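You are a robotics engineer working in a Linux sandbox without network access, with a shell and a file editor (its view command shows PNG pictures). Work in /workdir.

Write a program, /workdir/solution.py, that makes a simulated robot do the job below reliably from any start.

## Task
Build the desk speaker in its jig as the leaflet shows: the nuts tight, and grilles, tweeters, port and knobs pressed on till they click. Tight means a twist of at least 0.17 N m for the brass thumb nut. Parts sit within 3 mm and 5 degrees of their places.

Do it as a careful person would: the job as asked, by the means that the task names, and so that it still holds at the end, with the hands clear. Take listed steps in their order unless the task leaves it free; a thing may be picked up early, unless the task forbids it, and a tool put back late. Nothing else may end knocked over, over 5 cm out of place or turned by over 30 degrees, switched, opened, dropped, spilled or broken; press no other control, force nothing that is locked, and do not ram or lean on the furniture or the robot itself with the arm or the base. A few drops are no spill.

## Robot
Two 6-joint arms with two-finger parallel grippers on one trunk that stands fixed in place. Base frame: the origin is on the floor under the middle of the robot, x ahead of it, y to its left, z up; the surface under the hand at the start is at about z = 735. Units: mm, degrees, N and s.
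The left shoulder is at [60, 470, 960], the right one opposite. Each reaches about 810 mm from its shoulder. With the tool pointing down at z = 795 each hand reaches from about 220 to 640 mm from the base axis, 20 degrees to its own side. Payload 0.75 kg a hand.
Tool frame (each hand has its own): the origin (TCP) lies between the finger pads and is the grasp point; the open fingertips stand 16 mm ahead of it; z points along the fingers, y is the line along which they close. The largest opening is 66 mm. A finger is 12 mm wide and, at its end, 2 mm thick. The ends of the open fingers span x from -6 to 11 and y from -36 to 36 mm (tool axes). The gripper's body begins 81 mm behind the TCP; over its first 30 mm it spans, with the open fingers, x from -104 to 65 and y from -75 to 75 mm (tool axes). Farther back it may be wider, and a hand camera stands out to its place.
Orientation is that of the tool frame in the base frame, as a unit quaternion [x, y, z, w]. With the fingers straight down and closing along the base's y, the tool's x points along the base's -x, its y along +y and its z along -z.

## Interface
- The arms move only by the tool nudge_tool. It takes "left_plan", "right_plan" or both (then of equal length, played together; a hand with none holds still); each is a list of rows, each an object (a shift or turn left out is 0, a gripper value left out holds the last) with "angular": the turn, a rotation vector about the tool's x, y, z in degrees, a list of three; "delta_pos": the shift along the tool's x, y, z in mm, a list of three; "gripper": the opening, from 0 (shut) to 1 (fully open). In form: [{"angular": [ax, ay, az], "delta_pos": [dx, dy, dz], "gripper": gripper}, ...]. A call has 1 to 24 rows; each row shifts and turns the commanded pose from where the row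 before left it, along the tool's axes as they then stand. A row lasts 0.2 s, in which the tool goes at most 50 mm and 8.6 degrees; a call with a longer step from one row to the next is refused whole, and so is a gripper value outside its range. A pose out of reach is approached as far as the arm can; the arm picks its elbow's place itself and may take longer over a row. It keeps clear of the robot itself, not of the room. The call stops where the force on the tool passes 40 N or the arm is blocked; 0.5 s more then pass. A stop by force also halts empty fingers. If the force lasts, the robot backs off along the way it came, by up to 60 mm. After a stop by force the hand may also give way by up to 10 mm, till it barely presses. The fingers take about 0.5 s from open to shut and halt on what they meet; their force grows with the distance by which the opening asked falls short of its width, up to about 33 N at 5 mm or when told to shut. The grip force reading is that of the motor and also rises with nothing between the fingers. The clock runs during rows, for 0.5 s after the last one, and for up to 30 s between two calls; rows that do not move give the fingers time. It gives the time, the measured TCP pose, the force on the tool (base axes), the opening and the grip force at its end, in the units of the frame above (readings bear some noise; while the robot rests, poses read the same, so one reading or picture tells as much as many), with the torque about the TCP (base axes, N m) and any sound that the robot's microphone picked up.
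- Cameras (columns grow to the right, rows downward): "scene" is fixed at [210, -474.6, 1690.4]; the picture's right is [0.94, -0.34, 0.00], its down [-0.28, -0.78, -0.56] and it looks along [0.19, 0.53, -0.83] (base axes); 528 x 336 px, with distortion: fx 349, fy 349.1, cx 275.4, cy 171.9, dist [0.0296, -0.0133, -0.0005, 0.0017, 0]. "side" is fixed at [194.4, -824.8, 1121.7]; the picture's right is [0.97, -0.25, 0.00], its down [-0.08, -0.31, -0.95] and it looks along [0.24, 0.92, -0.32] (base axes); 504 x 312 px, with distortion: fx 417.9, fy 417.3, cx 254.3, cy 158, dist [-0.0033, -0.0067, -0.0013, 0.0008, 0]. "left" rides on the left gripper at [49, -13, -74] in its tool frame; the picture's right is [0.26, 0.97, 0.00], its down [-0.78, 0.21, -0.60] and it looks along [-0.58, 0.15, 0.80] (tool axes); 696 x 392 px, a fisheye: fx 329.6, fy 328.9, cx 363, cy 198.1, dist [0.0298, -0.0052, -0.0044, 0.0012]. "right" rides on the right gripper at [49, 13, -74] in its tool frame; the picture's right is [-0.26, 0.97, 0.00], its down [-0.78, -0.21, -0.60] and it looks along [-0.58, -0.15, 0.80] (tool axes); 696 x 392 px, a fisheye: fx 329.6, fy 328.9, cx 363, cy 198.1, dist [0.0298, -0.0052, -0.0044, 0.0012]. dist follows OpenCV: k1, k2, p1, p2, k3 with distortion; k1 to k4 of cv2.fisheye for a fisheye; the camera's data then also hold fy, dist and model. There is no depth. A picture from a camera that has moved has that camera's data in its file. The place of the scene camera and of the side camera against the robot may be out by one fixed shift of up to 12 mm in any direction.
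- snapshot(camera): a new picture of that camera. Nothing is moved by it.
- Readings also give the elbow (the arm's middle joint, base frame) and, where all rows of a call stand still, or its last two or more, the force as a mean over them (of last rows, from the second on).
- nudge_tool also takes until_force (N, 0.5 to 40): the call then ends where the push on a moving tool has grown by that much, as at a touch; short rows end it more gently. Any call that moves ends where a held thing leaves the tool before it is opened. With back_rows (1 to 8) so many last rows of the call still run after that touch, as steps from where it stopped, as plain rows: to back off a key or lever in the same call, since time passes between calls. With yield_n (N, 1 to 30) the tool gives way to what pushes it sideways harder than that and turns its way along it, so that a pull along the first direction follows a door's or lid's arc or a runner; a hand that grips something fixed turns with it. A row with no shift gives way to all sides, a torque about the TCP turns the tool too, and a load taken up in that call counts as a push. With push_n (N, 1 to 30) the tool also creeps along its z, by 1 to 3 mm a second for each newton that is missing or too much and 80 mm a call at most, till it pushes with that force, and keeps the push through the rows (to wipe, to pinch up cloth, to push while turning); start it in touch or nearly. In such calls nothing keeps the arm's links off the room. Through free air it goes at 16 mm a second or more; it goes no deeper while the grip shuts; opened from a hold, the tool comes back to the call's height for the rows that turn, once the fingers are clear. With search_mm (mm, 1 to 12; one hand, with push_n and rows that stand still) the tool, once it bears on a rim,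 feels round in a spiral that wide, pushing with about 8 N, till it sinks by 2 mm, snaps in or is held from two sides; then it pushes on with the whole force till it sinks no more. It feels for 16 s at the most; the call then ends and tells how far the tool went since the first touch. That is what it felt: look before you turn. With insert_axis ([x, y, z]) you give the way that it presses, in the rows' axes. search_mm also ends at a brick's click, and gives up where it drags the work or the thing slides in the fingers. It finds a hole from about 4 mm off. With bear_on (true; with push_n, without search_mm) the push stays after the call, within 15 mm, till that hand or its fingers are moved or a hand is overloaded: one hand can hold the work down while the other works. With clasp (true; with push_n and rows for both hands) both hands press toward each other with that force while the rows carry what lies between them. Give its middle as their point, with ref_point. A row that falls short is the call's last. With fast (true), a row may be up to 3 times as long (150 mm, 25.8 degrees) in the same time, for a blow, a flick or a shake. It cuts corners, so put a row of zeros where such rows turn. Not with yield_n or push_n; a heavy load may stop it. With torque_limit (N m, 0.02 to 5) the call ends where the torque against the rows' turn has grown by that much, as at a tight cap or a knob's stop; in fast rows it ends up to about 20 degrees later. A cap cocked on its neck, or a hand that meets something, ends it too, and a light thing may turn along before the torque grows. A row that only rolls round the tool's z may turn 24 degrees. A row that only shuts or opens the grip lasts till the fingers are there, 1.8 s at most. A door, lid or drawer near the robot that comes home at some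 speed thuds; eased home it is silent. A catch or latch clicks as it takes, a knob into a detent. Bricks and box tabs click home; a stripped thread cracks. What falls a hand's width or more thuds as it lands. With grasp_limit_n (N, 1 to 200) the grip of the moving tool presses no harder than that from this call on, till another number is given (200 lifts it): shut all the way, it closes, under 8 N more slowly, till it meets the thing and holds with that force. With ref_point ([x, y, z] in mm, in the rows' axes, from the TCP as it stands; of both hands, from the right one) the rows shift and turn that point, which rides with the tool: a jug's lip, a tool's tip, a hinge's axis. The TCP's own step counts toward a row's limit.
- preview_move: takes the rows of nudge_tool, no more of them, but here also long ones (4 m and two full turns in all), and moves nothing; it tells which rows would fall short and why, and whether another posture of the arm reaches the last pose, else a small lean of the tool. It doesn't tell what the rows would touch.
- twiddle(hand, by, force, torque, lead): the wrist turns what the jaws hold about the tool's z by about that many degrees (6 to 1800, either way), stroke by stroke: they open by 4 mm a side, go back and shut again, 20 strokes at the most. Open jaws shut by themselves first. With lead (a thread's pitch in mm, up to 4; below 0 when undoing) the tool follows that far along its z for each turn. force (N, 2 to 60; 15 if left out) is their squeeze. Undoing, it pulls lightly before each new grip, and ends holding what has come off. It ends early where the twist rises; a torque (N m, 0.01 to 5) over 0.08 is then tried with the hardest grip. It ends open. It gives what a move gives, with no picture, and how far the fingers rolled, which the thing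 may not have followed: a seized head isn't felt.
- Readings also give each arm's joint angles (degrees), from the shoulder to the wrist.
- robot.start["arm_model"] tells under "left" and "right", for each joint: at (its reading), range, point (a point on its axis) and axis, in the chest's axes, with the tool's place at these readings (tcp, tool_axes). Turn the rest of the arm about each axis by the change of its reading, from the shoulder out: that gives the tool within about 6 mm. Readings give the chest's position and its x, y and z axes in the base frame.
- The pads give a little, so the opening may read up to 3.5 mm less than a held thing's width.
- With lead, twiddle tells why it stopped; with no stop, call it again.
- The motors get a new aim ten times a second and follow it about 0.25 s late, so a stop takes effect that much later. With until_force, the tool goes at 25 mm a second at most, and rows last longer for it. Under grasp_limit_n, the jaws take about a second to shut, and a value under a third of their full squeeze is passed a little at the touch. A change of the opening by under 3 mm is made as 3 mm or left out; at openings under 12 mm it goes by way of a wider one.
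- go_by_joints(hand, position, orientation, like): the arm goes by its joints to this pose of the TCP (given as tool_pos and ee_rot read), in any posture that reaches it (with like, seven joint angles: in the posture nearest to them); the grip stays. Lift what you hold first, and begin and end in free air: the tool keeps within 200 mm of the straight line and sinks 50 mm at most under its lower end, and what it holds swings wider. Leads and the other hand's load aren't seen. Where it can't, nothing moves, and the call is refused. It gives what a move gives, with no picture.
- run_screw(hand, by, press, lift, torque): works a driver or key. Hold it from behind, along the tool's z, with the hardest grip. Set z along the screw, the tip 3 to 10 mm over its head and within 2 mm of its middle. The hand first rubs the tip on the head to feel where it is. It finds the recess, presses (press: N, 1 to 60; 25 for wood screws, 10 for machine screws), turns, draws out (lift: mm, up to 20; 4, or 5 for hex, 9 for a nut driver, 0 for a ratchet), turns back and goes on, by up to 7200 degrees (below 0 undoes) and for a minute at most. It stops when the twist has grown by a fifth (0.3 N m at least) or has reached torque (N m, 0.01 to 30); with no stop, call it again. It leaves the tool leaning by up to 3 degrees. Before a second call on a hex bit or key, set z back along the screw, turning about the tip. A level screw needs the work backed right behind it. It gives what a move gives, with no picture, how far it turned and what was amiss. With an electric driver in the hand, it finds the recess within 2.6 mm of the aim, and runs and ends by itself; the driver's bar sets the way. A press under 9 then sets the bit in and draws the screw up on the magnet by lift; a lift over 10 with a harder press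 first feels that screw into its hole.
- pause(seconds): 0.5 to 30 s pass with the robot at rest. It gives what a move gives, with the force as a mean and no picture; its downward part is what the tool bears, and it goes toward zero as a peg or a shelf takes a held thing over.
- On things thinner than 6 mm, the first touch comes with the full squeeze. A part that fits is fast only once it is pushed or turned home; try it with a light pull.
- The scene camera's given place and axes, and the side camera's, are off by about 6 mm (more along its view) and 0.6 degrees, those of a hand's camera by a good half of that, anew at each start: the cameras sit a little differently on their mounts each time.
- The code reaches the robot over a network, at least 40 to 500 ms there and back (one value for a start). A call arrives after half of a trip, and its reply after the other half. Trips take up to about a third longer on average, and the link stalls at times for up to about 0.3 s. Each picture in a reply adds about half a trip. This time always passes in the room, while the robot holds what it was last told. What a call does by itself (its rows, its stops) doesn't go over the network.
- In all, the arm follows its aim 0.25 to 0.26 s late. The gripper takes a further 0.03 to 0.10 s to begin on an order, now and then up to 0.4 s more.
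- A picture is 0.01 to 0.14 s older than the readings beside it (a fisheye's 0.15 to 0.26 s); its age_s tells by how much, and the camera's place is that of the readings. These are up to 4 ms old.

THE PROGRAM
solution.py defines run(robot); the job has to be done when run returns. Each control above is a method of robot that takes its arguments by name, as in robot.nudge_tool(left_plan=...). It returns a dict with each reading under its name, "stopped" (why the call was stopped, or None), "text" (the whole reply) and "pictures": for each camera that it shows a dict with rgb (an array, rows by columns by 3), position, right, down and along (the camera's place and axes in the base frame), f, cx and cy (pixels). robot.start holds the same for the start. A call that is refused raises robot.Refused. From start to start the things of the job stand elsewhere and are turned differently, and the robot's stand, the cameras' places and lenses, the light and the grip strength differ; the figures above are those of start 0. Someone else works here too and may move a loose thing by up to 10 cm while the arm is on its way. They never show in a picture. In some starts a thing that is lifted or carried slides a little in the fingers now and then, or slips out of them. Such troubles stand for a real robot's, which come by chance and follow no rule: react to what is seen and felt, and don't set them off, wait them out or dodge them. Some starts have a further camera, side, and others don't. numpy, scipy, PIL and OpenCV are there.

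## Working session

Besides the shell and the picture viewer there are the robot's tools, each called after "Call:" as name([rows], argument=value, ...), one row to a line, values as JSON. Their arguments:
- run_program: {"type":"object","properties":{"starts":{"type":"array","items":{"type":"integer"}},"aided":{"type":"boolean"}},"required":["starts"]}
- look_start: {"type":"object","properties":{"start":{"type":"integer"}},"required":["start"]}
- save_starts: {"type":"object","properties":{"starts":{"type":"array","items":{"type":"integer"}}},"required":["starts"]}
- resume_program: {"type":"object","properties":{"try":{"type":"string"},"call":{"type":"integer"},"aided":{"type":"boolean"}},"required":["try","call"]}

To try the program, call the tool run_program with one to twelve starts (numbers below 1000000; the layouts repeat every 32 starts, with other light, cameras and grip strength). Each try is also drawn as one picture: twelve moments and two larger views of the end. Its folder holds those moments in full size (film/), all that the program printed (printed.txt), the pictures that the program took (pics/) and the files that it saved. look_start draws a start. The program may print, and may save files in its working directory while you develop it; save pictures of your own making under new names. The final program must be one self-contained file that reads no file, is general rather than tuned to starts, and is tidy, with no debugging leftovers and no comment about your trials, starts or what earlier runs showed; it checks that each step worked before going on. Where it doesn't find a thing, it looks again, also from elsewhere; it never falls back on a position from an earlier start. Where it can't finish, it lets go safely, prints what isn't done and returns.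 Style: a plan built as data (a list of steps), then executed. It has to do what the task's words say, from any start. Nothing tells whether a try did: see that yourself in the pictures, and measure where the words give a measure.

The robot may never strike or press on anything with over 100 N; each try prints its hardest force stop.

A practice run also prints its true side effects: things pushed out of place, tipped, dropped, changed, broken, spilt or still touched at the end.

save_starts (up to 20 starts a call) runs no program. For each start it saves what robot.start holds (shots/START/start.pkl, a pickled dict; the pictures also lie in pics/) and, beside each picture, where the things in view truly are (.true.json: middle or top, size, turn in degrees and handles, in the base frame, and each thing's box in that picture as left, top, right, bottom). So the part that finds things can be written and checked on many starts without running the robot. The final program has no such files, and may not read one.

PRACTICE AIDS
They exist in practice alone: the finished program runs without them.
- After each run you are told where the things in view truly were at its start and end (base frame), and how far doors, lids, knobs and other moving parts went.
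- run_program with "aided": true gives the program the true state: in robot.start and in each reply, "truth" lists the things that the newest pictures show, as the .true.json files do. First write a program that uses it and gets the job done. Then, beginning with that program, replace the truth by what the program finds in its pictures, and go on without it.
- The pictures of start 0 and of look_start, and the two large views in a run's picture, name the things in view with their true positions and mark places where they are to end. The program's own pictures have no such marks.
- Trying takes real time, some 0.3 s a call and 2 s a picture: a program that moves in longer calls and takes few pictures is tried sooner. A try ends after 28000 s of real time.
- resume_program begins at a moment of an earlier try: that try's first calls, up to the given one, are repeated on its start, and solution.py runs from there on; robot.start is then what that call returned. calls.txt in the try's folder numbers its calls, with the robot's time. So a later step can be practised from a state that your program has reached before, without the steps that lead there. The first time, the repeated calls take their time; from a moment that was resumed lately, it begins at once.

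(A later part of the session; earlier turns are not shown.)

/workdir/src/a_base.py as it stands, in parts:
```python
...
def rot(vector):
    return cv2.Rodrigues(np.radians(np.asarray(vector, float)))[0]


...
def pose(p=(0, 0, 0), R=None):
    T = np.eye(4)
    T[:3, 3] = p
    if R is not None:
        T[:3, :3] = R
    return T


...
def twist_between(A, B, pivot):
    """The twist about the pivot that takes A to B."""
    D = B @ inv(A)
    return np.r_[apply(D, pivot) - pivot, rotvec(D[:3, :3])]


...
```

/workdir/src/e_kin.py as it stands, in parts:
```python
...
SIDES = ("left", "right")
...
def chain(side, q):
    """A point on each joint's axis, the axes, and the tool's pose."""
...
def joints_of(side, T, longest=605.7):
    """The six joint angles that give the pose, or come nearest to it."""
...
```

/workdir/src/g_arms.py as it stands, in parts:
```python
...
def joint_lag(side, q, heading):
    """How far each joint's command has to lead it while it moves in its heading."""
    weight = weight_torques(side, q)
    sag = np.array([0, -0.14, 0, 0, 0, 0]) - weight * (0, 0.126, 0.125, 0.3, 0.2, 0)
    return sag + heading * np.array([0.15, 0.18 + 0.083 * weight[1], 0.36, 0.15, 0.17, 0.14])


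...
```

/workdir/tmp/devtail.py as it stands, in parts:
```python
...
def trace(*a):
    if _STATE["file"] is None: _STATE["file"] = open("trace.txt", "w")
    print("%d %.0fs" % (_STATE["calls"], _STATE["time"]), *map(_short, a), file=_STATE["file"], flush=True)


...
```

```bash
cd /workdir/runs; grep -v "places\|kind\| miss\|calibrate\|go_by_j" 008_start0/trace.txt | cut -c1-210 | head -120
```

```text
0 0s mount left 1.00 [0.82 3.52 1.68 0.03 0.22 -0.30]
1 1s mount right 0.93 [6.10 1.52 -2.48 -0.15 0.00 0.24]
12 14s cabinet 0.90 820
18 31s calibration [-0.03 -0.72 1.44 1.08 -1.96 -1.92 0.02 0.02 -0.17 0.10 -0.03 -0.04 1.01 0.67 -0.69 -1.46 -1.91 -0.40 -0.03 0.00 -0.17 0.04 -0.32 -0.02 482.7 134.1 0.65]
18 31s LEG battery 7.10 True left 0 [319.8 269.1 735.0] (-158.74 [-9.00 0.00 -0.00]) [456.7 133.8 743.1] (-89.35 [-9.00 -0.00 0.00])
22 72s sight battery 0.73 155 0.65 [3.32 3.42 1.27 -0.10 0.10 -0.32]
24 77s down [0.20 -0.67 -0.03 -0.14 -0.23 0.04]
25 78s shut 0.00 25.70 [-0.54 -0.70 0.24 0.05 0.04 -0.05]
27 81s LEG amplifier 0.05 True left 0 [323.1 67.1 735.0] (-50.65 [0.00 0.00 -0.00]) [511.7 134.5 743.1] (-59.35 [0.00 0.00 0.00])
29 86s sight amplifier 0.63 249 0.52 [0.27 4.04 -1.77 0.19 -0.51 0.94]
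31 90s down [0.46 -0.22 0.86 -0.07 0.16 0.16]
32 91s shut 4.60 32.70 [0.37 -0.20 0.96 0.03 0.11 0.16]
37 99s held amplifier 0.67 192 [1.40 -0.55 -1.32 -1.71 -2.08 -0.15]
37 99s host 0.86 533 [0.61 1.89 0.96 0.06 0.13 -0.02]
37 99s line up [-1.13 1.66 -4.89 1.05 2.62 -0.03]
39 101s held amplifier 0.65 186 [0.57 -0.33 -0.54 -0.53 -0.52 0.22]
39 101s host 0.86 548 [0.89 1.83 1.39 0.10 0.14 -0.06]
39 101s line up [1.59 -0.32 -1.32 0.28 0.59 0.23]
46 111s lower 4.50 10.16 [-7.41 2.15 -10.2 0.60 1.60 -0.03] [-1.52 2.01 8.51] 4.80
55 124s lower 4.50 9.74 [-9.34 3.01 -9.74 0.94 1.53 -0.46] [9.28 -5.68 10.3] 4.80
64 136s lower 4.50 10.07 [-0.63 0.72 -10.1 0.19 0.24 -0.15] [-0.99 2.45 8.75] 4.60
73 148s lower 4.50 9.45 [-2.22 2.05 -9.45 0.49 0.73 0.06] [-6.03 3.92 5.82] 4.60
82 161s lower 4.50 8.84 [-4.71 -1.58 -8.84 0.64 0.36 -0.32] [5.88 -2.56 7.05] 4.80
89 170s lower 4.50 4.28 [-1.01 -0.26 -4.28 -0.09 0.00 -0.04] [4.51 -3.67 1.92] 4.60
90 172s lower -2.00 1.21 [-1.14 0.13 -1.21 0.07 0.04 -0.04] [1.63 -1.31 2.94] 4.60
94 177s host 0.82 866 [0.65 1.64 1.00 0.02 0.01 0.06]
94 177s check amplifier 0.67 305 [1.77 0.14 -0.95 -0.35 -1.12 0.19]
94 177s LEG divider 0.71 True left 0 [549.2 392.5 740.0] (-89.48 [0.00 0.00 -0.00]) [483.2 92.1 743.1] (0.65 [0.00 0.00 0.00])
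96 181s sight divider 0.89 184 0.87 [-1.10 -3.38 -1.81 -0.03 1.28 -0.01]
101 189s down [-1.63 0.20 -2.67 -0.41 0.42 -0.22]
102 190s shut 4.80 33.00 [-1.35 0.09 -2.19 -0.49 0.50 -0.21]
107 199s held divider 0.46 41 [-0.00 -0.01 0.01 0.00 -0.18 -0.27]
107 199s host 0.87 742 [-0.74 0.77 0.79 -0.12 0.04 0.10]
107 199s line up [-0.10 1.35 -3.24 -0.16 0.28 0.07]
114 209s lower 56.50 56.89 [2.64 -2.34 -56.9 -0.63 -0.40 -0.48] [6.87 -5.77 5.05] 4.80
115 212s lower 4 36.58 [-9.28 0.82 -36.6 1.34 1.75 -0.28] [-1.10 2.61 27.2] 4.80
116 216s lower -2.00 25.06 [-15.4 4.79 -25.1 2.65 3.56 -1.24] [-5.81 8.03 29.1] 5.10
120 221s host 0.76 736 [-0.18 -0.38 0.44 -0.02 -0.06 0.17]
120 221s check divider 0.34 60 [3.90 0.61 3.23 -0.06 0.72 -0.28]
120 221s LEG divider 0.64 True left 0 [593.2 392.9 740.0] (-89.48 [0.00 0.00 -0.00]) [482.3 176.1 743.1] (0.65 [0.00 0.00 0.00])
122 226s sight divider 0.89 165 0.86 [0.08 -3.90 -2.62 0.02 1.04 0.12]
126 233s down [-0.12 -0.25 -1.42 -0.24 0.50 -0.38]
127 234s shut 4.80 33.10 [0.09 -0.37 -0.93 -0.32 0.42 -0.21]
132 243s held divider 0.47 39 [0.00 -0.02 0.02 -0.01 -0.16 -0.25]
132 243s host 0.76 632 [-0.44 0.06 1.08 -0.05 0.07 0.18]
132 243s line up [1.04 -0.55 -5.43 -0.31 -0.01 -0.19]
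139 253s lower 56.50 57.11 [-0.91 0.22 -57.1 0.15 0.33 -0.15] [0.02 -0.40 2.13] 4.80
140 256s lower 4 4.76 [-1.04 -0.46 -4.76 0.08 0.53 0.10] [1.94 -1.36 2.60] 4.80
141 258s lower -2.00 -0.70 [-1.43 -0.62 0.70 0.21 0.75 0.11] [2.89 -1.75 3.50] 4.80
145 264s host 0.75 742 [-0.24 -0.47 0.94 -0.10 0.18 0.18]
145 264s check divider 0.75 104 [-0.81 -4.98 1.25 -4.25 -0.82 0.05]
145 264s LEG pad 29.55 True left 8 [540.5 493.7 735.0] (8.43 [3.01 -7.99 -0.00]) [483.7 49.6 743.1] (0.44 [3.01 -7.99 -0.00])
147 268s sight pad 0.81 79 0.79 [-0.25 0.22 -2.62 -0.20 -0.36 0.41]
150 273s down [0.51 -1.94 -1.08 -0.14 0.38 0.16]
151 275s shut 40.70 2.80 [1.02 -1.92 0.41 -0.14 0.38 0.16]
156 284s held pad 0.25 22 [-0.44 -0.56 -5.06 -0.64 0.85 1.33]
156 284s host 0.71 385 [0.36 0.40 0.27 0.01 0.23 0.13]
156 284s line up [3.48 -1.72 -3.44 -0.34 -0.11 0.33]
158 287s held pad 0.32 28 [-0.25 0.55 -5.36 -0.35 1.06 1.43]
158 287s host 0.73 391 [0.19 0.49 0.13 0.03 0.21 0.11]
158 287s line up [3.68 0.18 -2.13 -0.08 -0.36 0.08]
160 289s held pad 0.34 30 [-0.61 0.78 -4.65 -0.89 0.76 1.46]
160 289s host 0.70 379 [0.45 0.12 0.59 -0.06 0.14 0.10]
160 289s line up [0.94 -3.00 0.60 -0.50 -0.31 -0.06]
162 291s held pad 0.36 31 [-1.24 -2.24 -2.29 3.51 0.95 2.78]
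162 291s host 0.54 269 [0.52 0.03 -0.03 -0.96 0.24 0.03]
162 291s line up [1.53 5.59 -1.00 2.12 -1.19 3.45]
170 304s lower 7 36.42 [-14.8 2.18 -36.4 1.96 3.16 0.28] [0.74 2.80 23.2] 36.80
174 309s host 0.73 533 [0.46 -0.81 -0.16 0.00 0.08 -0.01]
174 309s check pad 0.18 10 [0.07 -4.12 0.19 1.87 -0.09 -1.87]
174 309s LEG pad 23.92 True left 0 [542.9 581.4 735.0] (13.09 [-3.00 -0.00 0.00]) [481.8 218.6 743.1] (0.65 [-3.00 0.00 -0.00])
176 315s sight pad 0.98 58 0.97 [1.12 -0.69 -2.36 -0.19 0.12 -0.12]
181 323s down [1.29 0.79 -1.09 0.29 -0.33 0.28]
182 325s shut 42.10 4.90 [0.53 0.17 0.40 0.16 -0.12 0.28]
187 334s held pad 0.55 21 [-0.23 0.66 0.00 2.18 -0.65 -0.26]
187 334s host 0.77 211 [-0.70 0.10 1.66 0.03 0.06 0.20]
187 334s line up [-1.17 1.36 -4.88 2.28 0.30 0.08]
189 336s held pad 0.55 21 [-0.39 -1.53 -0.26 0.04 1.69 -0.40]
189 336s host 0.71 178 [-0.59 0.00 1.65 -0.62 -0.30 0.06]
189 336s line up [1.38 1.88 -3.07 -0.47 -2.20 -0.48]
191 338s held pad 0.69 29 [-2.76 -2.30 3.48 0.74 -1.15 0.79]
191 338s host 0.67 135 [-0.67 0.26 1.32 -0.38 -0.15 0.06]
191 338s line up [-3.21 2.47 1.14 0.80 1.53 1.13]
193 340s held pad 0.82 33 [1.12 -0.82 -1.90 -0.11 1.45 -0.29]
193 340s host 0.68 153 [-0.91 -0.03 1.35 -0.33 0.09 0.19]
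193 340s line up [3.84 0.21 -3.32 -0.20 -1.50 -0.07]
201 352s lower 7 7.87 [1.18 0.63 -7.87 0.24 0.06 0.32] [1.88 -1.11 2.46] 35.20
205 358s host 0.67 515 [-0.75 -0.18 0.96 -0.24 0.08 0.08]
205 358s check pad 0.93 55 [-2.16 2.24 -8.66 -0.36 -2.39 2.17]
205 358s LEG baffle 10.32 True left 0 [409.4 459.7 755.0] (-89.42 [0.00 0.00 0.00]) [482.7 134.1 804.0] (-89.35 [0.00 0.00 0.00])
207 363s sight baffle 1.00 269 0.85 [-0.26 3.61 0.80 0.06 -0.11 -0.06]
215 374s down [-1.58 -0.68 -1.18 0.17 0.53 0.52]
216 376s shut 29.90 33.60 [-1.05 -0.78 -0.97 0.25 0.44 0.52]
221 384s held baffle 0.83 141 [-0.23 1.35 -1.26 -0.12 0.34 0.00]
221 384s host 0.88 183 [0.93 2.46 -0.18 -0.38 -0.22 0.34]
221 384s line up [-41.9 3.24 -6.52 -1.09 -0.34 0.35]
223 387s held baffle 0.77 132 [-0.15 0.06 0.39 -0.20 -0.10 0.01]
223 387s host 0.00 0 [-0.00 0.00 0.00 0.00 0.00 0.00]
223 387s line up [-0.06 -0.64 -2.46 -0.22 0.15 0.32]
230 397s lower 15.50 19.21 [-1.50 0.82 -19.2 0.60 0.30 -0.32] [-0.23 -0.06 3.19] 29.70
239 409s lower 15.50 20.26 [-1.89 0.05 -20.3 0.27 0.14 -0.32] [1.02 -0.86 3.94] 29.70
248 421s lower 15.50 20.31 [-1.01 1.15 -20.3 0.54 0.86 -0.31] [1.85 -0.75 6.15] 29.70
256 432s lower 15.50 19.65 [-1.03 0.49 -19.7 0.11 0.30 -0.15] [1.56 -0.59 3.87] 29.70
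265 444s lower 15.50 19.28 [-1.14 0.36 -19.3 -0.20 0.31 -0.23] [-1.36 1.48 3.78] 29.70
271 453s lower 15.50 18.88 [-0.88 -0.14 -18.9 0.84 0.38 -0.31] [1.07 -0.91 3.86] 29.70
280 465s lower 15.50 19.26 [-0.89 0.52 -19.3 0.25 -0.34 -0.33] [-1.51 1.67 2.41] 29.70
289 477s lower 15.50 21.46 [-3.81 1.70 -21.5 0.38 1.19 -0.14] [-2.21 1.95 5.64] 29.70
296 487s lower 15.50 20.40 [-0.12 -0.85 -20.4 0.68 0.21 -0.80] [-1.71 1.43 6.24] 29.70
```

View /workdir/runs/008_start23/film.png

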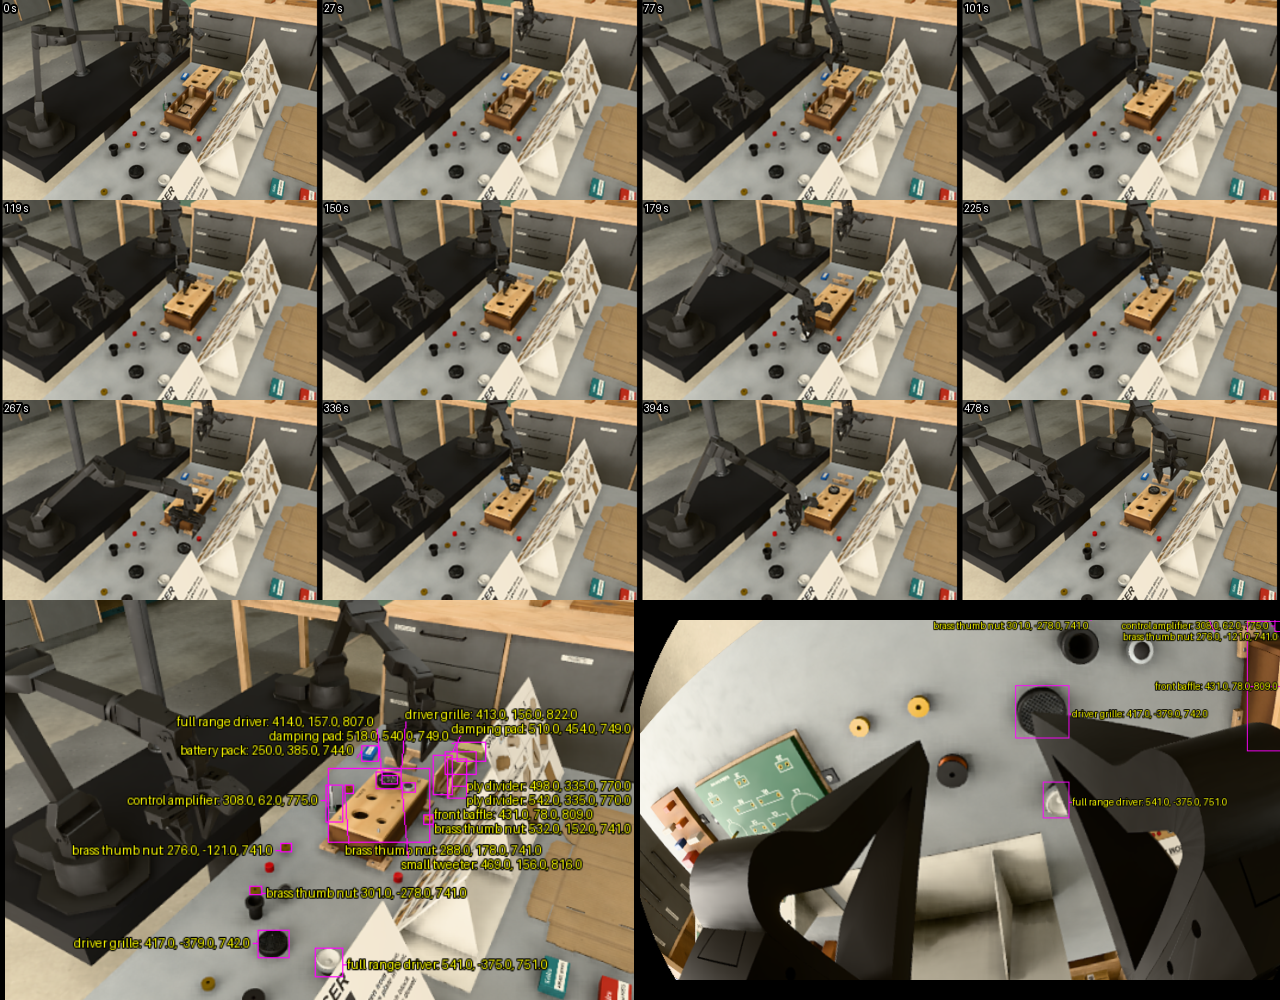

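```bash
cd /workdir/runs; cat > /workdir/tmp/tr.sh <<'E'
#!/bin/bash
# tr.sh run_start [extra exclusion]
grep -v "places\|kind\| miss \|calibrat\|go_by_j\|mount\|s cabinet ${2:+\\|$2}" /workdir/runs/$1/trace.txt | sed -E 's/(-?[0-9]+\.[0-9])[0-9]/\1/g; s/-0\.0([] ])/0\1/g; s/([[ ])0\.0([] ])/\10\2/g' | cut -c1-${W:-190}
E
chmod +x /workdir/tmp/tr.sh; W=330 /workdir/tmp/tr.sh 008_start9 | head -50; /workdir/tmp/tr.sh 008_start23 "host\|down" | sed -n '12,200p'
```

```text
18 36s LEG baffle 10.0 True left 0 [414.6 406.2 755.0] (-90.2 [0 0.0 0]) [483.1 78.0 804.0] (-90.3 [0 0.0 0])
21 76s sight baffle 1.0 280 0.8 [-0.7 2.9 1.1 0.2 -0.1 0]
28 88s down [-0.8 0.2 -0.3 0.3 0.3 0.2]
29 90s shut 29.8 24.8 [-0.7 0.1 -0.1 0.3 0.3 0]
34 99s held baffle 0.8 145 [-0.8 1.2 -0.1 0 0.1 1.0]
34 99s host 0.9 183 [0.4 2.0 -0.5 -0.1 -0.3 0.1]
34 99s line up [-42.6 3.3 -6.3 -0.7 -0.1 1.0]
36 102s held baffle 0.7 139 [-0.1 0 0.1 0 0 0]
36 102s host 1.0 22 [-0.5 0.4 0 0 0.0 0.3]
36 102s line up [-0.4 0.3 -1.5 -0.5 0.2 0.2]
43 114s lower 15.5 11.7 [0 -0.5 -11.7 0.1 0.2 0.2] [-1.0 1.2 0.6] 29.8
44 116s lower 4 4.7 [-0.3 -0.1 -4.7 0.3 0.4 0.1] [1.4 -1.6 1.1] 29.8
45 118s lower -2.0 2.1 [-0.6 0.2 -2.1 0.4 0.4 0.3] [0.4 -0.6 10.9] 29.8
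49 125s check baffle 0.9 343 [-0.3 2.5 1.0 0.2 -0.3 0]
49 125s LEG nut 0.1 True left 0 [356.0 58.9 735.0] (-15.0 [0 0.0 0]) [433.7 198.2 813.0] (-30.3 [0 0.0 0])
52 132s sight nut 0 0 0 [0 0 0 0 0 0]
52 132s LEG nut 0.7 True right 0 [357.0 -149.2 735.0] (45.0 [0 0.0 0]) [432.4 -41.8 813.0] (-15.3 [0 0.0 0])
55 142s sight nut 0.7 67 0.5 [-0.4 -0.2 -0.7 0 0 0]
58 148s down [1.3 0 0.1 0 -0.2 0.4]
59 149s shut 24.0 25.1 [1.4 -0.6 0.3 -0.3 -0.2 0.4]
63 157s held nut 0.5 34 [0.4 0 -1.2 0.4 -1.5 0]
63 157s host 0.5 85 [-2.2 -1.5 2.0 1.3 0.6 -0.2]
63 157s line up [-1.5 -1.8 -8.5 2.3 1.9 -0.4]
65 160s held nut 0.5 36 [0 0 0 0.2 0 0.0]
65 160s host 0.6 87 [-2.1 -1.5 2.1 1.3 0.5 -0.2]
65 160s line up [-0.7 0.1 -3.1 0.1 -0.2 0.1]
72 172s lower 4.3 8.2 [0.1 1.0 -8.2 0 0.4 -0.5] [-8.1 -9.1 3.9] 23.9
73 202s SAID twiddle the arm has no room for the strokes fingers rolled: 93.0 | strokes: 5 | stopped: the arm has no room for the strokes
73 202s twiddle -0.2 24.2
76 241s SAID twiddle the arm has no room for the strokes fingers rolled: 3.0 | strokes: 3 | stopped: the arm has no room for the strokes
76 241s twiddle 0.2 24.0
79 304s SAID twiddle None fingers rolled: 3.0 | strokes: 3
79 304s twiddle 0.9 66.0
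82 345s SAID twiddle the arm has no room for the strokes fingers rolled: 64.0 | strokes: 4 | stopped: the arm has no room for the strokes
82 345s twiddle 5.9 23.3
85 373s SAID twiddle the arm has no room for the strokes fingers rolled: 25.0 | strokes: 3 | stopped: the arm has no room for the strokes
85 373s twiddle 6.2 22.8
88 418s SAID twiddle the arm has no room for the strokes fingers rolled: 180.0 | strokes: 5 | stopped: the arm has no room for the strokes
88 418s twiddle 4.5 23.2
91 454s SAID twiddle the arm has no room for the strokes fingers rolled: 100.0 | strokes: 4 | stopped: the arm has no room for the strokes
91 454s twiddle 2.8 22.8
94 532s SAID twiddle None fingers rolled: 164.0 | strokes: 5
94 532s twiddle 1.4 65.5
97 575s SAID twiddle the arm has no room for the strokes fingers rolled: 158.0 | strokes: 5 | stopped: the arm has no room for the strokes
97 575s twiddle 0.1 24.3
100 604s SAID twiddle the arm has no room for the strokes fingers rolled: 3.0 | strokes: 3 | stopped: the arm has no room for the strokes
100 604s twiddle 5.0 24.8
103 634s SAID twiddle the arm has no room for the strokes fingers rolled: 75.0 | strokes: 3 | stopped: the arm has no room for the strokes
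103 634s twiddle 5.5 24.2
106 700s SAID twiddle the grip shut on nothing fingers rolled: 61.0 | strokes: 2 | stopped: the grip shut on nothing
80 155s lower 15.5 14.2 [-0.4 1.8 -14.3 0 -0.4 0.4] [-2.1 1.5 0.7] 29.7
81 157s lower 4 5.1 [-0.9 2.7 -5.1 0 -0.2 0.3] [-0.8 0.9 1.2] 29.7
82 158s lower -2.0 1.2 [-1.3 3.1 -1.2 0 -0.1 0.3] [-0.9 1.3 6.6] 29.7
86 163s check baffle 0.9 272 [2.9 1.7 0.2 0.3 -0.1 0.1]
86 163s LEG driver 5.0 False right 0 [426.8 -156.9 735.0] (45.0 [0 0.0 0]) [290.4 -40.0 735.0] (60.0 [0 0.0 0])
89 172s sight driver 0.8 123 0.8 [1.6 -1.3 1.0 0.1 -0.2 0]
96 183s shut 49.7 25.7 [0.3 0 -0.5 -0.2 0 -0.1]
101 191s held driver 0.4 61 [-1.6 -0.3 1.5 1.1 4.5 0]
103 194s lower -2.5 0 [-1.0 -1.1 0 -0.5 0.2 0] [-0.2 -0.5 7.0] 49.7
105 197s LEG driver 0 True left 0 [290.4 -40.0 735.0] (-60.0 [0 0.0 0]) [410.8 162.8 792.0] (-43.8 [0 0.0 0])
108 206s sight driver 0.8 123 0.8 [0.4 1.8 -1.3 0 0 0]
115 217s shut 49.7 26.1 [0.2 -0.9 4.2 -0.6 0 0]
120 225s held driver 0.4 55 [0.4 -0.1 -0.7 -1.1 -2.8 0]
120 225s line up [0.8 2.5 -4.1 1.1 2.6 0.1]
122 227s held driver 0.5 63 [-0.1 0 0.0 -0.5 -0.1 0]
122 227s line up [-0.8 0.1 -0.3 -0.4 0.2 -0.1]
129 237s lower 16.5 18.5 [-1.9 -1.0 -18.5 -1.2 0 0.1] [-0.9 0.9 1.7] 49.7
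138 250s lower 16.5 14.6 [-2.7 1.0 -14.7 -0.1 0.1 0.1] [0.4 -0.1 2.1] 49.7
139 252s lower 4 7.3 [-0.8 1.1 -7.3 -0.3 0 0.1] [-2.9 2.1 6.0] 49.7
140 254s lower -2.0 3.9 [-0.6 0.6 -3.9 -0.3 0.1 0] [-7.5 6.4 17.0] 49.7
144 258s check driver 0.9 129 [0.1 -0.3 0.1 -0.1 0.2 0]
144 258s LEG grille 5.7 False right 0 [528.4 -165.0 735.0] (90.0 [0 0.0 0]) [265.4 -20.0 735.0] (90.0 [0 0.0 0])
147 267s sight grille 0.9 132 0.8 [-0.9 -0.4 -1.0 0 0.0 0]
153 277s shut 57.7 26.7 [0 1.0 3.3 -0.2 0.1 -0.2]
158 286s held grille 0.9 133 [1.8 0 0 0.2 -0.2 0]
160 289s lower -2.5 -0.3 [0.4 -0.2 0.3 0 -0.1 0] [-3.9 -7.7 6.4] 57.7
162 292s LEG grille 0.3 True left 0 [265.4 -20.0 735.0] (-90.0 [0 0.0 0]) [410.8 162.8 813.0] (-43.8 [0 0.0 0])
167 303s sight grille 0.8 121 0.8 [0.7 3.8 -2.9 0 0.0 0]
173 313s shut 57.7 26.1 [-2.1 0.8 -0.2 0.1 0.2 -0.2]
178 320s held grille 0.8 119 [-0.9 0.2 -1.4 -0.2 3.3 0]
178 320s line up [-0.4 2.8 -6.3 -2.0 -2.1 0]
180 323s held grille 0.7 110 [0 0.0 -0.1 0.1 0.1 0]
180 323s line up [-0.3 1.4 -2.2 0.1 -0.1 0]
187 333s lower 5.5 8.2 [-1.5 3.7 -8.2 0.4 0.1 0] [-0.7 0.1 9.7] 57.7
196 346s lower 5.5 4.3 [0.3 1.4 -4.3 -0.2 0 0.0] [1.3 -1.0 3.1] 57.7
197 348s lower 1.0 1.1 [0.1 1.1 -1.1 -0.3 0 0] [0 0.1 3.6] 57.7
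198 349s press 8 0.5 [0 1.2 -0.5 -0.1 -0.1 -0.2] [-1.4 3.1 13.3]
199 351s SAID nudge_tool None heard: snap
199 351s press 14 -0.8 [0 0.6 0.8 0 -0.4 -0.3] [2.8 -0.2 18.1]
200 353s press 20 -2.6 [0.3 0.5 2.6 0.1 -0.8 -0.5] [1.5 0.5 22.5]
201 355s press 26 -2.7 [0.3 0.4 2.7 0.3 -1.0 -0.3] [0.8 0.3 30.9]
202 357s press 31 -2.7 [0.3 0.3 2.7 0.4 -1.1 -0.3] [2.8 -1.3 37.8]
207 363s check grille 0.8 155 [0 0.1 -0.9 0.3 3.3 0]
207 363s LEG port 4.4 True right 24 [288.1 -340.6 735.0] (-90.0 [0 -24.0 0]) [404.4 84.7 778.0] (61.1 [0 -24.0 0])
210 372s sight port 0.5 120 0.5 [-3.8 5.3 5.1 0.3 0 0]
216 380s shut 0 20.4 [-1.7 -1.3 0 -0.5 0.5 0]
218 383s LEG tweeter 5.3 False right 0 [353.4 -143.0 735.0] (45.0 [0 0.0 0]) [290.4 -40.0 735.0] (45.0 [0 0.0 0])
221 392s sight tweeter 0.6 97 0.6 [-1.0 1.0 -0.1 0.1 0 0]
228 402s shut 31.1 26.2 [0 0.0 0.4 0 0.3 -0.1]
233 408s held tweeter 0.5 60 [-0.2 -0.8 0.4 -0.2 -6.3 0]
235 412s lower -2.5 -0.6 [-0.3 1.9 0.6 0 0 0] [1.4 1.5 8.9] 31.1
237 415s LEG tweeter 0 True left 0 [290.4 -40.0 735.0] (-90.0 [0 0.0 0]) [466.8 163.9 802.0] (-28.8 [0 0.0 0])
240 425s sight tweeter 0.8 121 0.8 [0.5 -1.3 -2.6 -0.1 0.1 0]
249 438s shut 31.1 25.6 [0.4 -2.4 2.1 -0.7 -0.2 0.4]
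254 447s held tweeter 0.5 54 [0.3 0 -2.1 -2.0 1.4 0]
254 447s line up [1.0 -0.4 -7.1 -2.3 -0.4 0.1]
256 449s held tweeter 0.4 53 [0 0.0 -0.1 -0.6 0.4 0]
256 449s line up [0 0.7 -2.9 -0.6 0 0.2]
263 459s lower 6.5 5.9 [0.3 0.2 -5.9 -0.2 0.2 0] [0.7 -0.3 3.3] 31.1
264 461s lower 1.0 3.4 [0 0 -3.4 -0.2 0.2 0] [-1.0 0.9 9.1] 31.1
265 463s press 8 3.4 [-0.1 0.1 -3.4 -0.2 0.1 0] [-1.6 1.6 15.2]
266 465s press 14 3.3 [0 0.1 -3.3 -0.2 0.1 0] [5.1 -3.2 20.0]
267 466s press 20 3.1 [0 0.0 -3.1 -0.2 0 0.1] [2.3 -0.3 24.6]
268 468s press 26 3.1 [0.2 0 -3.1 -0.1 -0.3 0.4] [-2.2 3.1 29.0]
269 470s SAID nudge_tool stopped in row 6 (left hand): the force on the tool passed its limit at 40 N (the readings are from after the stop); the commanded pose is now the measured one stopp
269 470s press 31 3.7 [0.5 -0.1 -3.7 -0.3 -0.1 0.6] [6.6 -3.1 38.2]
275 478s check tweeter 0.7 104 [-1.0 -0.2 2.1 -0.7 0.8 0]
```

```bash
cd /workdir/tmp; cat > lg.py <<'E'
from dev import *
def rd(r,h): return pose(r[h+'_tool_pos'],Rotation.from_quat(r[h+'_ee_rot']).as_matrix())
SG={'left':np.array([-1,1,1,-1,1,-1]),'right':np.ones(6)}
def calls(run):
    L=pickle.load(open(f'/workdir/runs/{run}/log.pkl','rb')); cmd={h:None for h in SIDES}; out=[]; n=0; last=L[0]['start']
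    for l in L:
        if 'name' not in l: continue
        n+=1
        if 'reply' not in l or l['name'] in('snapshot','preview_move'): continue
        r,kw=l['reply'],l['kw']
        for h in SIDES:
            path=[]
            if l['name']=='go_by_joints' and kw['hand']==h: cmd[h]=pose(kw['position'],Rotation.from_quat(kw['orientation']).as_matrix())
            elif l['name']=='nudge_tool' and h+'_plan' in kw:
                if cmd[h] is not None:
                    path=[cmd[h]]
                    for row in kw[h+'_plan']: cmd[h]=cmd[h]@pose(row.get('delta_pos',(0,0,0)),rot(row.get('angular',(0,0,0)))); path.append(cmd[h])
                if r['stopped'] or 'out of reach' in r['text'] or 'push_n' in kw: cmd[h]=None
            elif kw.get('hand')==h: cmd[h]=None
            else: continue
            out.append(dict(n=n,h=h,name=l['name'],kw=kw,r=r,q0=joints_of(h,rd(last,h)),q=joints_of(h,rd(r,h)),qr=np.array(r[h+'_joint angles'])[[0,1,3,4,5,6]]*SG[h],T=rd(r,h),T0=rd(last,h),path=[joints_of(h,T) for T in path] if cmd[h] is not None else []))
        last=r
    return out
if __name__=='__main__':
    f=lambda v:' '.join('%5.2f'%x for x in v)
    for c in calls(sys.argv[1]):
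        if int(sys.argv[2])<=c['n']<=int(sys.argv[3]) and c['path']:
            p=c['path']; q=c['q']; mid=joint_lag(c['h'],q,np.zeros(6)); band=joint_lag(c['h'],q,np.ones(6))-mid
            print('%3d %2d'%(c['n'],len(p)-1),'dcmd',f(p[-1]-p[0]),'| dq',f(q-c['q0']),'| lag-mid',f(p[-1]-q-mid),'| dp',f(c['T'][:3,3]-c['T0'][:3,3]))
    print('band',f(band),'q',q)
E
python3 lg.py 008_start0 39 56; python3 lg.py 008_start0 107 114;  grep " miss " ../runs/008_start0/trace.txt | awk '$1>=39 && $1<=56'
```

```text
 40  3 dcmd  0.00 -0.00  0.00  0.32 -0.93 -0.48 | dq  0.02  0.30 -0.51  0.03 -0.36 -0.14 | lag-mid  0.15  0.89 -0.47  0.21 -0.10 -0.24 | dp  2.50 -1.30 -0.50
 41  3 dcmd  0.10  1.34 -2.40 -0.55  2.55  0.02 | dq  0.06  1.01 -1.63 -0.30  1.76 -0.14 | lag-mid  0.19  1.23 -1.24 -0.03  0.69 -0.07 | dp -1.40  0.40 -1.40
 42  3 dcmd -0.00 -0.00  0.00  0.37 -0.98  0.35 | dq  0.00  0.40 -0.85  0.39 -0.22  0.06 | lag-mid  0.19  0.83 -0.39 -0.05 -0.07  0.22 | dp  3.60 -0.80  0.10
 43  3 dcmd  0.04 -1.93  0.81 -0.37  0.98  0.11 | dq  0.16 -0.04  0.36 -0.53  0.92  0.11 | lag-mid  0.06 -1.05  0.06  0.10 -0.01  0.22 | dp -3.90  2.40 -1.00
 44  3 dcmd -0.34 -0.02 -0.72  0.30 -0.34  0.00 | dq -0.22 -0.24  0.06  0.28 -0.61  0.12 | lag-mid -0.06 -0.83 -0.71  0.13  0.25  0.10 | dp  1.30 -2.30  1.90
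 45  3 dcmd  0.00  0.00  0.00  0.20  0.12 -0.46 | dq  0.01  0.03 -0.83  0.13  0.46 -0.12 | lag-mid -0.08 -0.86  0.12  0.19 -0.09 -0.25 | dp  1.80 -0.50  3.90
 46  8 dcmd  0.00  2.53  1.32 -0.00 -1.87  0.02 | dq  0.12  0.09  1.15  0.29 -2.25 -0.02 | lag-mid -0.19  1.58  0.29 -0.10  0.29 -0.21 | dp  3.60  0.20 -7.10
 47  4 dcmd  0.04 -2.93 -1.19  0.22  0.72  0.06 | dq -0.09 -0.30 -0.67  0.00  0.85 -0.11 | lag-mid -0.06 -1.05 -0.23  0.11  0.15 -0.03 | dp -0.10 -1.00  6.50
 48  5 dcmd  0.31  2.74 -0.42 -0.71  1.47  0.35 | dq  0.09  0.65 -0.15 -0.57  1.31  0.13 | lag-mid  0.15  1.04 -0.49 -0.03  0.31  0.19 | dp -5.00  2.10 -5.30
 49  3 dcmd  0.00  0.00  0.00  0.31 -0.57  0.05 | dq -0.00  0.09 -0.02  0.23 -0.05 -0.02 | lag-mid  0.16  0.96 -0.47  0.05 -0.21  0.26 | dp  0.50  0.60 -0.80
 50  3 dcmd  0.00 -0.00  0.00 -0.30 -0.08  0.06 | dq -0.00  0.22 -0.34 -0.09 -0.10  0.42 | lag-mid  0.16  0.74 -0.12 -0.16 -0.18 -0.09 | dp  0.90 -1.00 -0.50
 51  3 dcmd -0.00 -0.00  0.00  0.31  0.62 -0.41 | dq  0.03 -0.06  0.13 -0.13 -0.09 -0.37 | lag-mid  0.13  0.79 -0.26  0.27  0.53 -0.13 | dp -0.20 -0.10 -0.10
 52  3 dcmd  0.00  0.00  0.00  0.11  0.24  0.31 | dq -0.03  0.02  0.14  0.21  0.32  0.20 | lag-mid  0.17  0.77 -0.39  0.17  0.45 -0.01 | dp -1.20  1.30 -0.80
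 53  3 dcmd  0.02 -2.00 -0.17 -0.43  0.08 -0.30 | dq  0.03 -0.12 -0.31 -0.24  0.41 -0.16 | lag-mid  0.15 -1.11 -0.25 -0.02  0.11 -0.16 | dp -0.20 -0.50  2.80
 54  3 dcmd  0.00  0.00 -0.00  0.27 -0.50  0.00 | dq  0.00  0.10 -0.86  0.05 -0.05 -0.07 | lag-mid  0.15 -1.21  0.61  0.20 -0.34 -0.08 | dp  3.00 -1.80  3.20
 55  7 dcmd  0.00  2.76  0.67 -0.00 -1.52  0.02 | dq  0.18 -0.11  1.22  0.19 -2.36 -0.20 | lag-mid -0.03  1.66  0.06  0.01  0.51  0.14 | dp  4.20  0.10 -5.50
 56  4 dcmd  0.18 -3.03 -1.00  0.10  0.56 -0.29 | dq -0.06 -0.34 -0.35  0.22  0.93  0.05 | lag-mid  0.21 -1.03 -0.60 -0.11  0.13 -0.20 | dp -0.80  0.70  5.30
band  0.15  1.00  0.36  0.15  0.17  0.14 q [-34.15  57.13  40.05  -1.57  85.82  26.99]
108  3 dcmd  0.11 -0.05  0.90 -0.24 -0.76  0.32 | dq  0.08  0.31  0.44 -0.14 -0.42  0.11 | lag-mid  0.31  0.60  0.56 -0.32 -0.29  0.25 | dp -0.40  0.80 -5.30
109  3 dcmd  0.16 -1.94  0.22 -0.17 -0.12  0.11 | dq  0.22 -0.50  1.06 -0.41 -0.78  0.40 | lag-mid  0.24 -0.84 -0.29 -0.07  0.37 -0.05 | dp -0.20  1.20 -0.60
110  3 dcmd -0.46  1.94 -0.94  0.47  0.46 -0.39 | dq -0.16  0.19 -0.74  0.34  0.85 -0.22 | lag-mid -0.05  0.91 -0.48  0.05 -0.03 -0.22 | dp -0.40 -0.20  2.00
111  3 dcmd -0.00 -0.00  0.00  0.11 -0.47 -0.19 | dq  0.00  0.28 -0.57 -0.02 -0.03 -0.11 | lag-mid -0.06  0.63  0.09  0.18 -0.47 -0.30 | dp  1.50 -1.40  0.20
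112  3 dcmd -0.00 -0.00  0.00  0.12  0.84 -0.09 | dq -0.01 -0.15  0.42  0.25 -0.20 -0.04 | lag-mid -0.05  0.78 -0.33  0.05  0.58 -0.35 | dp -0.10  1.10 -0.70
113  3 dcmd  0.00  0.00 -0.00 -0.30 -0.00 -0.07 | dq  0.03  0.19 -0.40 -0.20  0.95  0.04 | lag-mid -0.08  0.59  0.07 -0.05 -0.38 -0.45 | dp -1.70  1.00  0.30
114  6 dcmd -0.00  0.34  1.06 -0.00 -0.93  0.00 | dq -0.03 -0.03  1.42  0.06 -1.48 -0.58 | lag-mid -0.05  0.95 -0.29 -0.11  0.18  0.13 | dp -0.60  0.50 -7.10
band  0.15  0.97  0.36  0.15  0.17  0.14 q [-42.43  49.56  49.23  -1.09  83.78 -41.71]
39 101s miss [1.59 -0.32 -1.32 0.28 0.59 0.23]
40 103s miss [-1.63 1.42 -0.80 0.57 1.09 0.07]
41 104s miss [1.11 0.59 0.50 0.17 -0.01 -0.16]
42 105s miss [-3.53 1.48 0.50 0.23 0.75 -0.05]
43 107s miss [2.12 -1.27 1.34 -0.03 -0.57 -0.17]
44 108s miss [-0.18 1.26 -0.46 0.19 0.24 0.20]
48 114s miss [0.81 0.42 0.49 0.11 -0.11 -0.07]
49 116s miss [0.16 -0.44 1.34 -0.09 0.00 -0.05]
50 117s miss [-0.86 0.76 1.82 0.13 0.14 0.35]
51 118s miss [-0.66 1.08 1.89 0.22 0.08 -0.07]
52 119s miss [0.97 -0.86 2.72 -0.20 -0.20 0.20]
53 120s miss [1.27 -0.04 -0.13 -0.01 -0.31 -0.02]
```

```bash
cd /workdir/tmp; cat > l2.py <<'E'
from lg import *
for run in ('008_start0','008_start23','008_start5'):
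  C=calls(run)
  for h in SIDES:
    R=[];R2=[];CH=[]
    for c in C:
        if c['h']!=h: continue
        r=c['r']; F=chain(h,c['qr'])[2]; ch=pose(r['chest position'],Rotation.from_matrix(np.array(r['chest axes']).T).as_matrix())@pose((0,0,-960))
        R.append(twist_between(F,c['T'],F[:3,3])); R2.append(twist_between(ch@F,c['T'],F[:3,3])); CH.append(twist_between(pose(),ch,F[:3,3]))
    R,R2,CH=map(np.array,(R,R2,CH))
    if len(R)>20: print(run,h,len(R),'raw',R.mean(0),R.std(0),'chest',R2.mean(0),R2.std(0),'ch',CH.mean(0),CH.std(0))
C=calls('008_start0')
for c in C[25:40]: print(c['n'],c['qr'],c['q'],c['T'][:3,3],c['r']['chest position'],c['r']['left_ee_rot'],c['r']['right_tool_pos'],c['r']['right_ee_rot'])
E
python3 l2.py
```

```text
008_start0 left 260 raw [ 0.06 -0.02 -0.03 -0.03 -0.02  0.06] [0.25 0.26 0.3  0.06 0.06 0.06] chest [ 0.07 -0.02 -0.14 -0.03 -0.02  0.06] [0.25 0.26 0.3  0.06 0.06 0.06] ch [-0.01 -0.    0.11  0.   -0.   -0.  ] [0.04 0.01 0.03 0.   0.   0.  ]
008_start23 left 179 raw [ 0.05 -0.08 -0.01 -0.04 -0.03  0.04] [0.27 0.23 0.28 0.06 0.06 0.06] chest [ 0.17 -0.18 -0.13 -0.04 -0.03  0.04] [0.29 0.24 0.28 0.06 0.06 0.06] ch [-0.12  0.09  0.11  0.   -0.    0.  ] [0.06 0.03 0.04 0.   0.   0.  ]
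008_start23 right 69 raw [ 0.03  0.05 -0.04  0.04 -0.04 -0.05] [0.24 0.26 0.28 0.07 0.06 0.07] chest [ 0.13 -0.05 -0.14  0.04 -0.04 -0.05] [0.24 0.26 0.29 0.07 0.06 0.07] ch [-0.11  0.1   0.1   0.   -0.    0.  ] [0.02 0.   0.01 0.   0.   0.  ]
008_start5 left 174 raw [ 0.05 -0.06 -0.02 -0.03 -0.02  0.03] [0.26 0.26 0.34 0.06 0.06 0.07] chest [ 0.07 -0.09 -0.09 -0.03 -0.02  0.03] [0.27 0.29 0.34 0.06 0.06 0.07] ch [-0.02  0.02  0.07 -0.   -0.    0.  ] [0.07 0.1  0.07 0.   0.01 0.  ]
008_start5 right 34 raw [-0.03  0.08 -0.09  0.01 -0.01 -0.04] [0.24 0.27 0.38 0.05 0.06 0.05] chest [-0.02  0.13 -0.12  0.01 -0.01 -0.04] [0.23 0.28 0.37 0.05 0.06 0.05] ch [-0.01 -0.05  0.03  0.   -0.    0.  ] [0.03 0.08 0.04 0.   0.   0.  ]
32 [-55.   35.2  87.   -0.4  58.9  -3.6] [-54.95  35.15  87.06  -0.36  58.8   -3.58] [330.   83.2 811.4] [-0.1, -0.0, 960.1] [0.432, 0.902, 0.002, -0.009] [318.3, -429.7, 1001.1] [0.016, 1.0, 0.01, -0.018]
33 [-55.1  33.   85.8  -0.4  62.6  -3.2] [-55.07  32.99  85.78  -0.42  62.6   -3.28] [328.9  82.7 835.2] [0.0, -0.0, 960.1] [0.435, 0.9, 0.003, -0.012] [318.1, -429.9, 1001.0] [0.016, 1.0, 0.01, -0.018]
34 [-55.3  28.   81.8  -0.4  71.8  -3.1] [-55.28  28.01  81.82  -0.41  71.79  -3.2 ] [326.6  82.9 895.5] [0.0, -0.0, 960.1] [0.438, 0.899, 0.004, -0.014] [318.1, -429.9, 1001.0] [0.016, 1.0, 0.01, -0.018]
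35 [-34.9  49.5  43.5  -1.   88.3  26.6] [-34.89  49.38  43.66  -1.01  88.15  26.49] [518.9 145.7 894.6] [0.0, -0.0, 960.1] [0.51, 0.86, -0.008, -0.011] [318.0, -429.9, 1001.1] [0.016, 1.0, 0.01, -0.018]
36 [-34.9  51.9  49.6  -0.9  79.6  26.7] [-34.8   51.94  49.49  -1.01  79.65  26.73] [520.5 145.7 839. ] [0.0, -0.0, 960.1] [0.51, 0.86, -0.008, -0.01] [318.0, -430.0, 1001.1] [0.016, 1.0, 0.01, -0.018]
38 [-34.5  55.5  43.5  -1.7  84.9  27.3] [-34.45  55.44  43.53  -1.75  84.94  27.26] [521.3 146.2 835.2] [0.0, -0.0, 960.1] [0.511, 0.859, -0.013, -0.035] [318.0, -430.0, 1001.2] [0.016, 1.0, 0.011, -0.017]
40 [-34.4  55.7  43.1  -1.7  84.6  27.2] [-34.43  55.74  43.02  -1.72  84.57  27.12] [523.8 144.9 834.7] [0.0, -0.0, 960.1] [0.51, 0.86, -0.013, -0.03] [317.9, -430.0, 1001.2] [0.016, 1.0, 0.011, -0.017]
41 [-34.4  56.7  41.5  -2.1  86.2  27. ] [-34.36  56.74  41.39  -2.02  86.33  26.98] [522.4 145.3 833.3] [0.0, -0.0, 960.1] [0.508, 0.86, -0.015, -0.04] [317.9, -430.0, 1001.2] [0.016, 1.0, 0.011, -0.017]
42 [-34.4  57.3  40.2  -1.6  86.4  27. ] [-34.36  57.15  40.54  -1.63  86.11  27.04] [526.  144.5 833.4] [0.0, -0.0, 960.1] [0.509, 0.86, -0.012, -0.034] [317.9, -430.0, 1001.2] [0.016, 1.0, 0.011, -0.017]
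43 [-34.2  57.   41.   -2.1  87.   27.1] [-34.2   57.1   40.9   -2.16  87.04  27.15] [522.1 146.9 832.4] [0.0, -0.0, 960.1] [0.508, 0.86, -0.016, -0.045] [317.9, -430.0, 1001.3] [0.017, 1.0, 0.011, -0.017]
44 [-34.4  57.   40.7  -1.9  86.6  27.3] [-34.41  56.86  40.95  -1.88  86.43  27.27] [523.4 144.6 834.3] [0.0, -0.0, 960.1] [0.511, 0.859, -0.014, -0.038] [317.9, -430.0, 1001.3] [0.017, 1.0, 0.011, -0.017]
45 [-34.4  57.   39.9  -1.7  87.   27.2] [-34.4   56.89  40.12  -1.75  86.9   27.15] [525.2 144.1 838.2] [0.0, -0.0, 960.1] [0.51, 0.859, -0.013, -0.035] [317.9, -430.0, 1001.3] [0.017, 1.0, 0.011, -0.017]
46 [-34.3  57.2  40.8  -1.4  85.   27.2] [-34.28  56.98  41.27  -1.45  84.65  27.13] [528.8 144.3 831.1] [-0.1, -0.0, 960.1] [0.509, 0.86, -0.011, -0.026] [317.8, -430.0, 1001.3] [0.017, 1.0, 0.011, -0.017]
47 [-34.4  56.7  40.6  -1.4  85.6  27.1] [-34.37  56.68  40.6   -1.45  85.5   27.02] [528.7 143.3 837.6] [0.0, -0.0, 960.1] [0.509, 0.86, -0.011, -0.025] [317.8, -430.0, 1001.4] [0.017, 1.0, 0.011, -0.017]
48 [-34.3  57.3  40.5  -2.   86.8  27.3] [-34.28  57.33  40.45  -2.02  86.81  27.15] [523.7 145.4 832.3] [0.0, -0.0, 960.1] [0.509, 0.86, -0.015, -0.041] [317.8, -430.0, 1001.4] [0.017, 1.0, 0.011, -0.017]
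```

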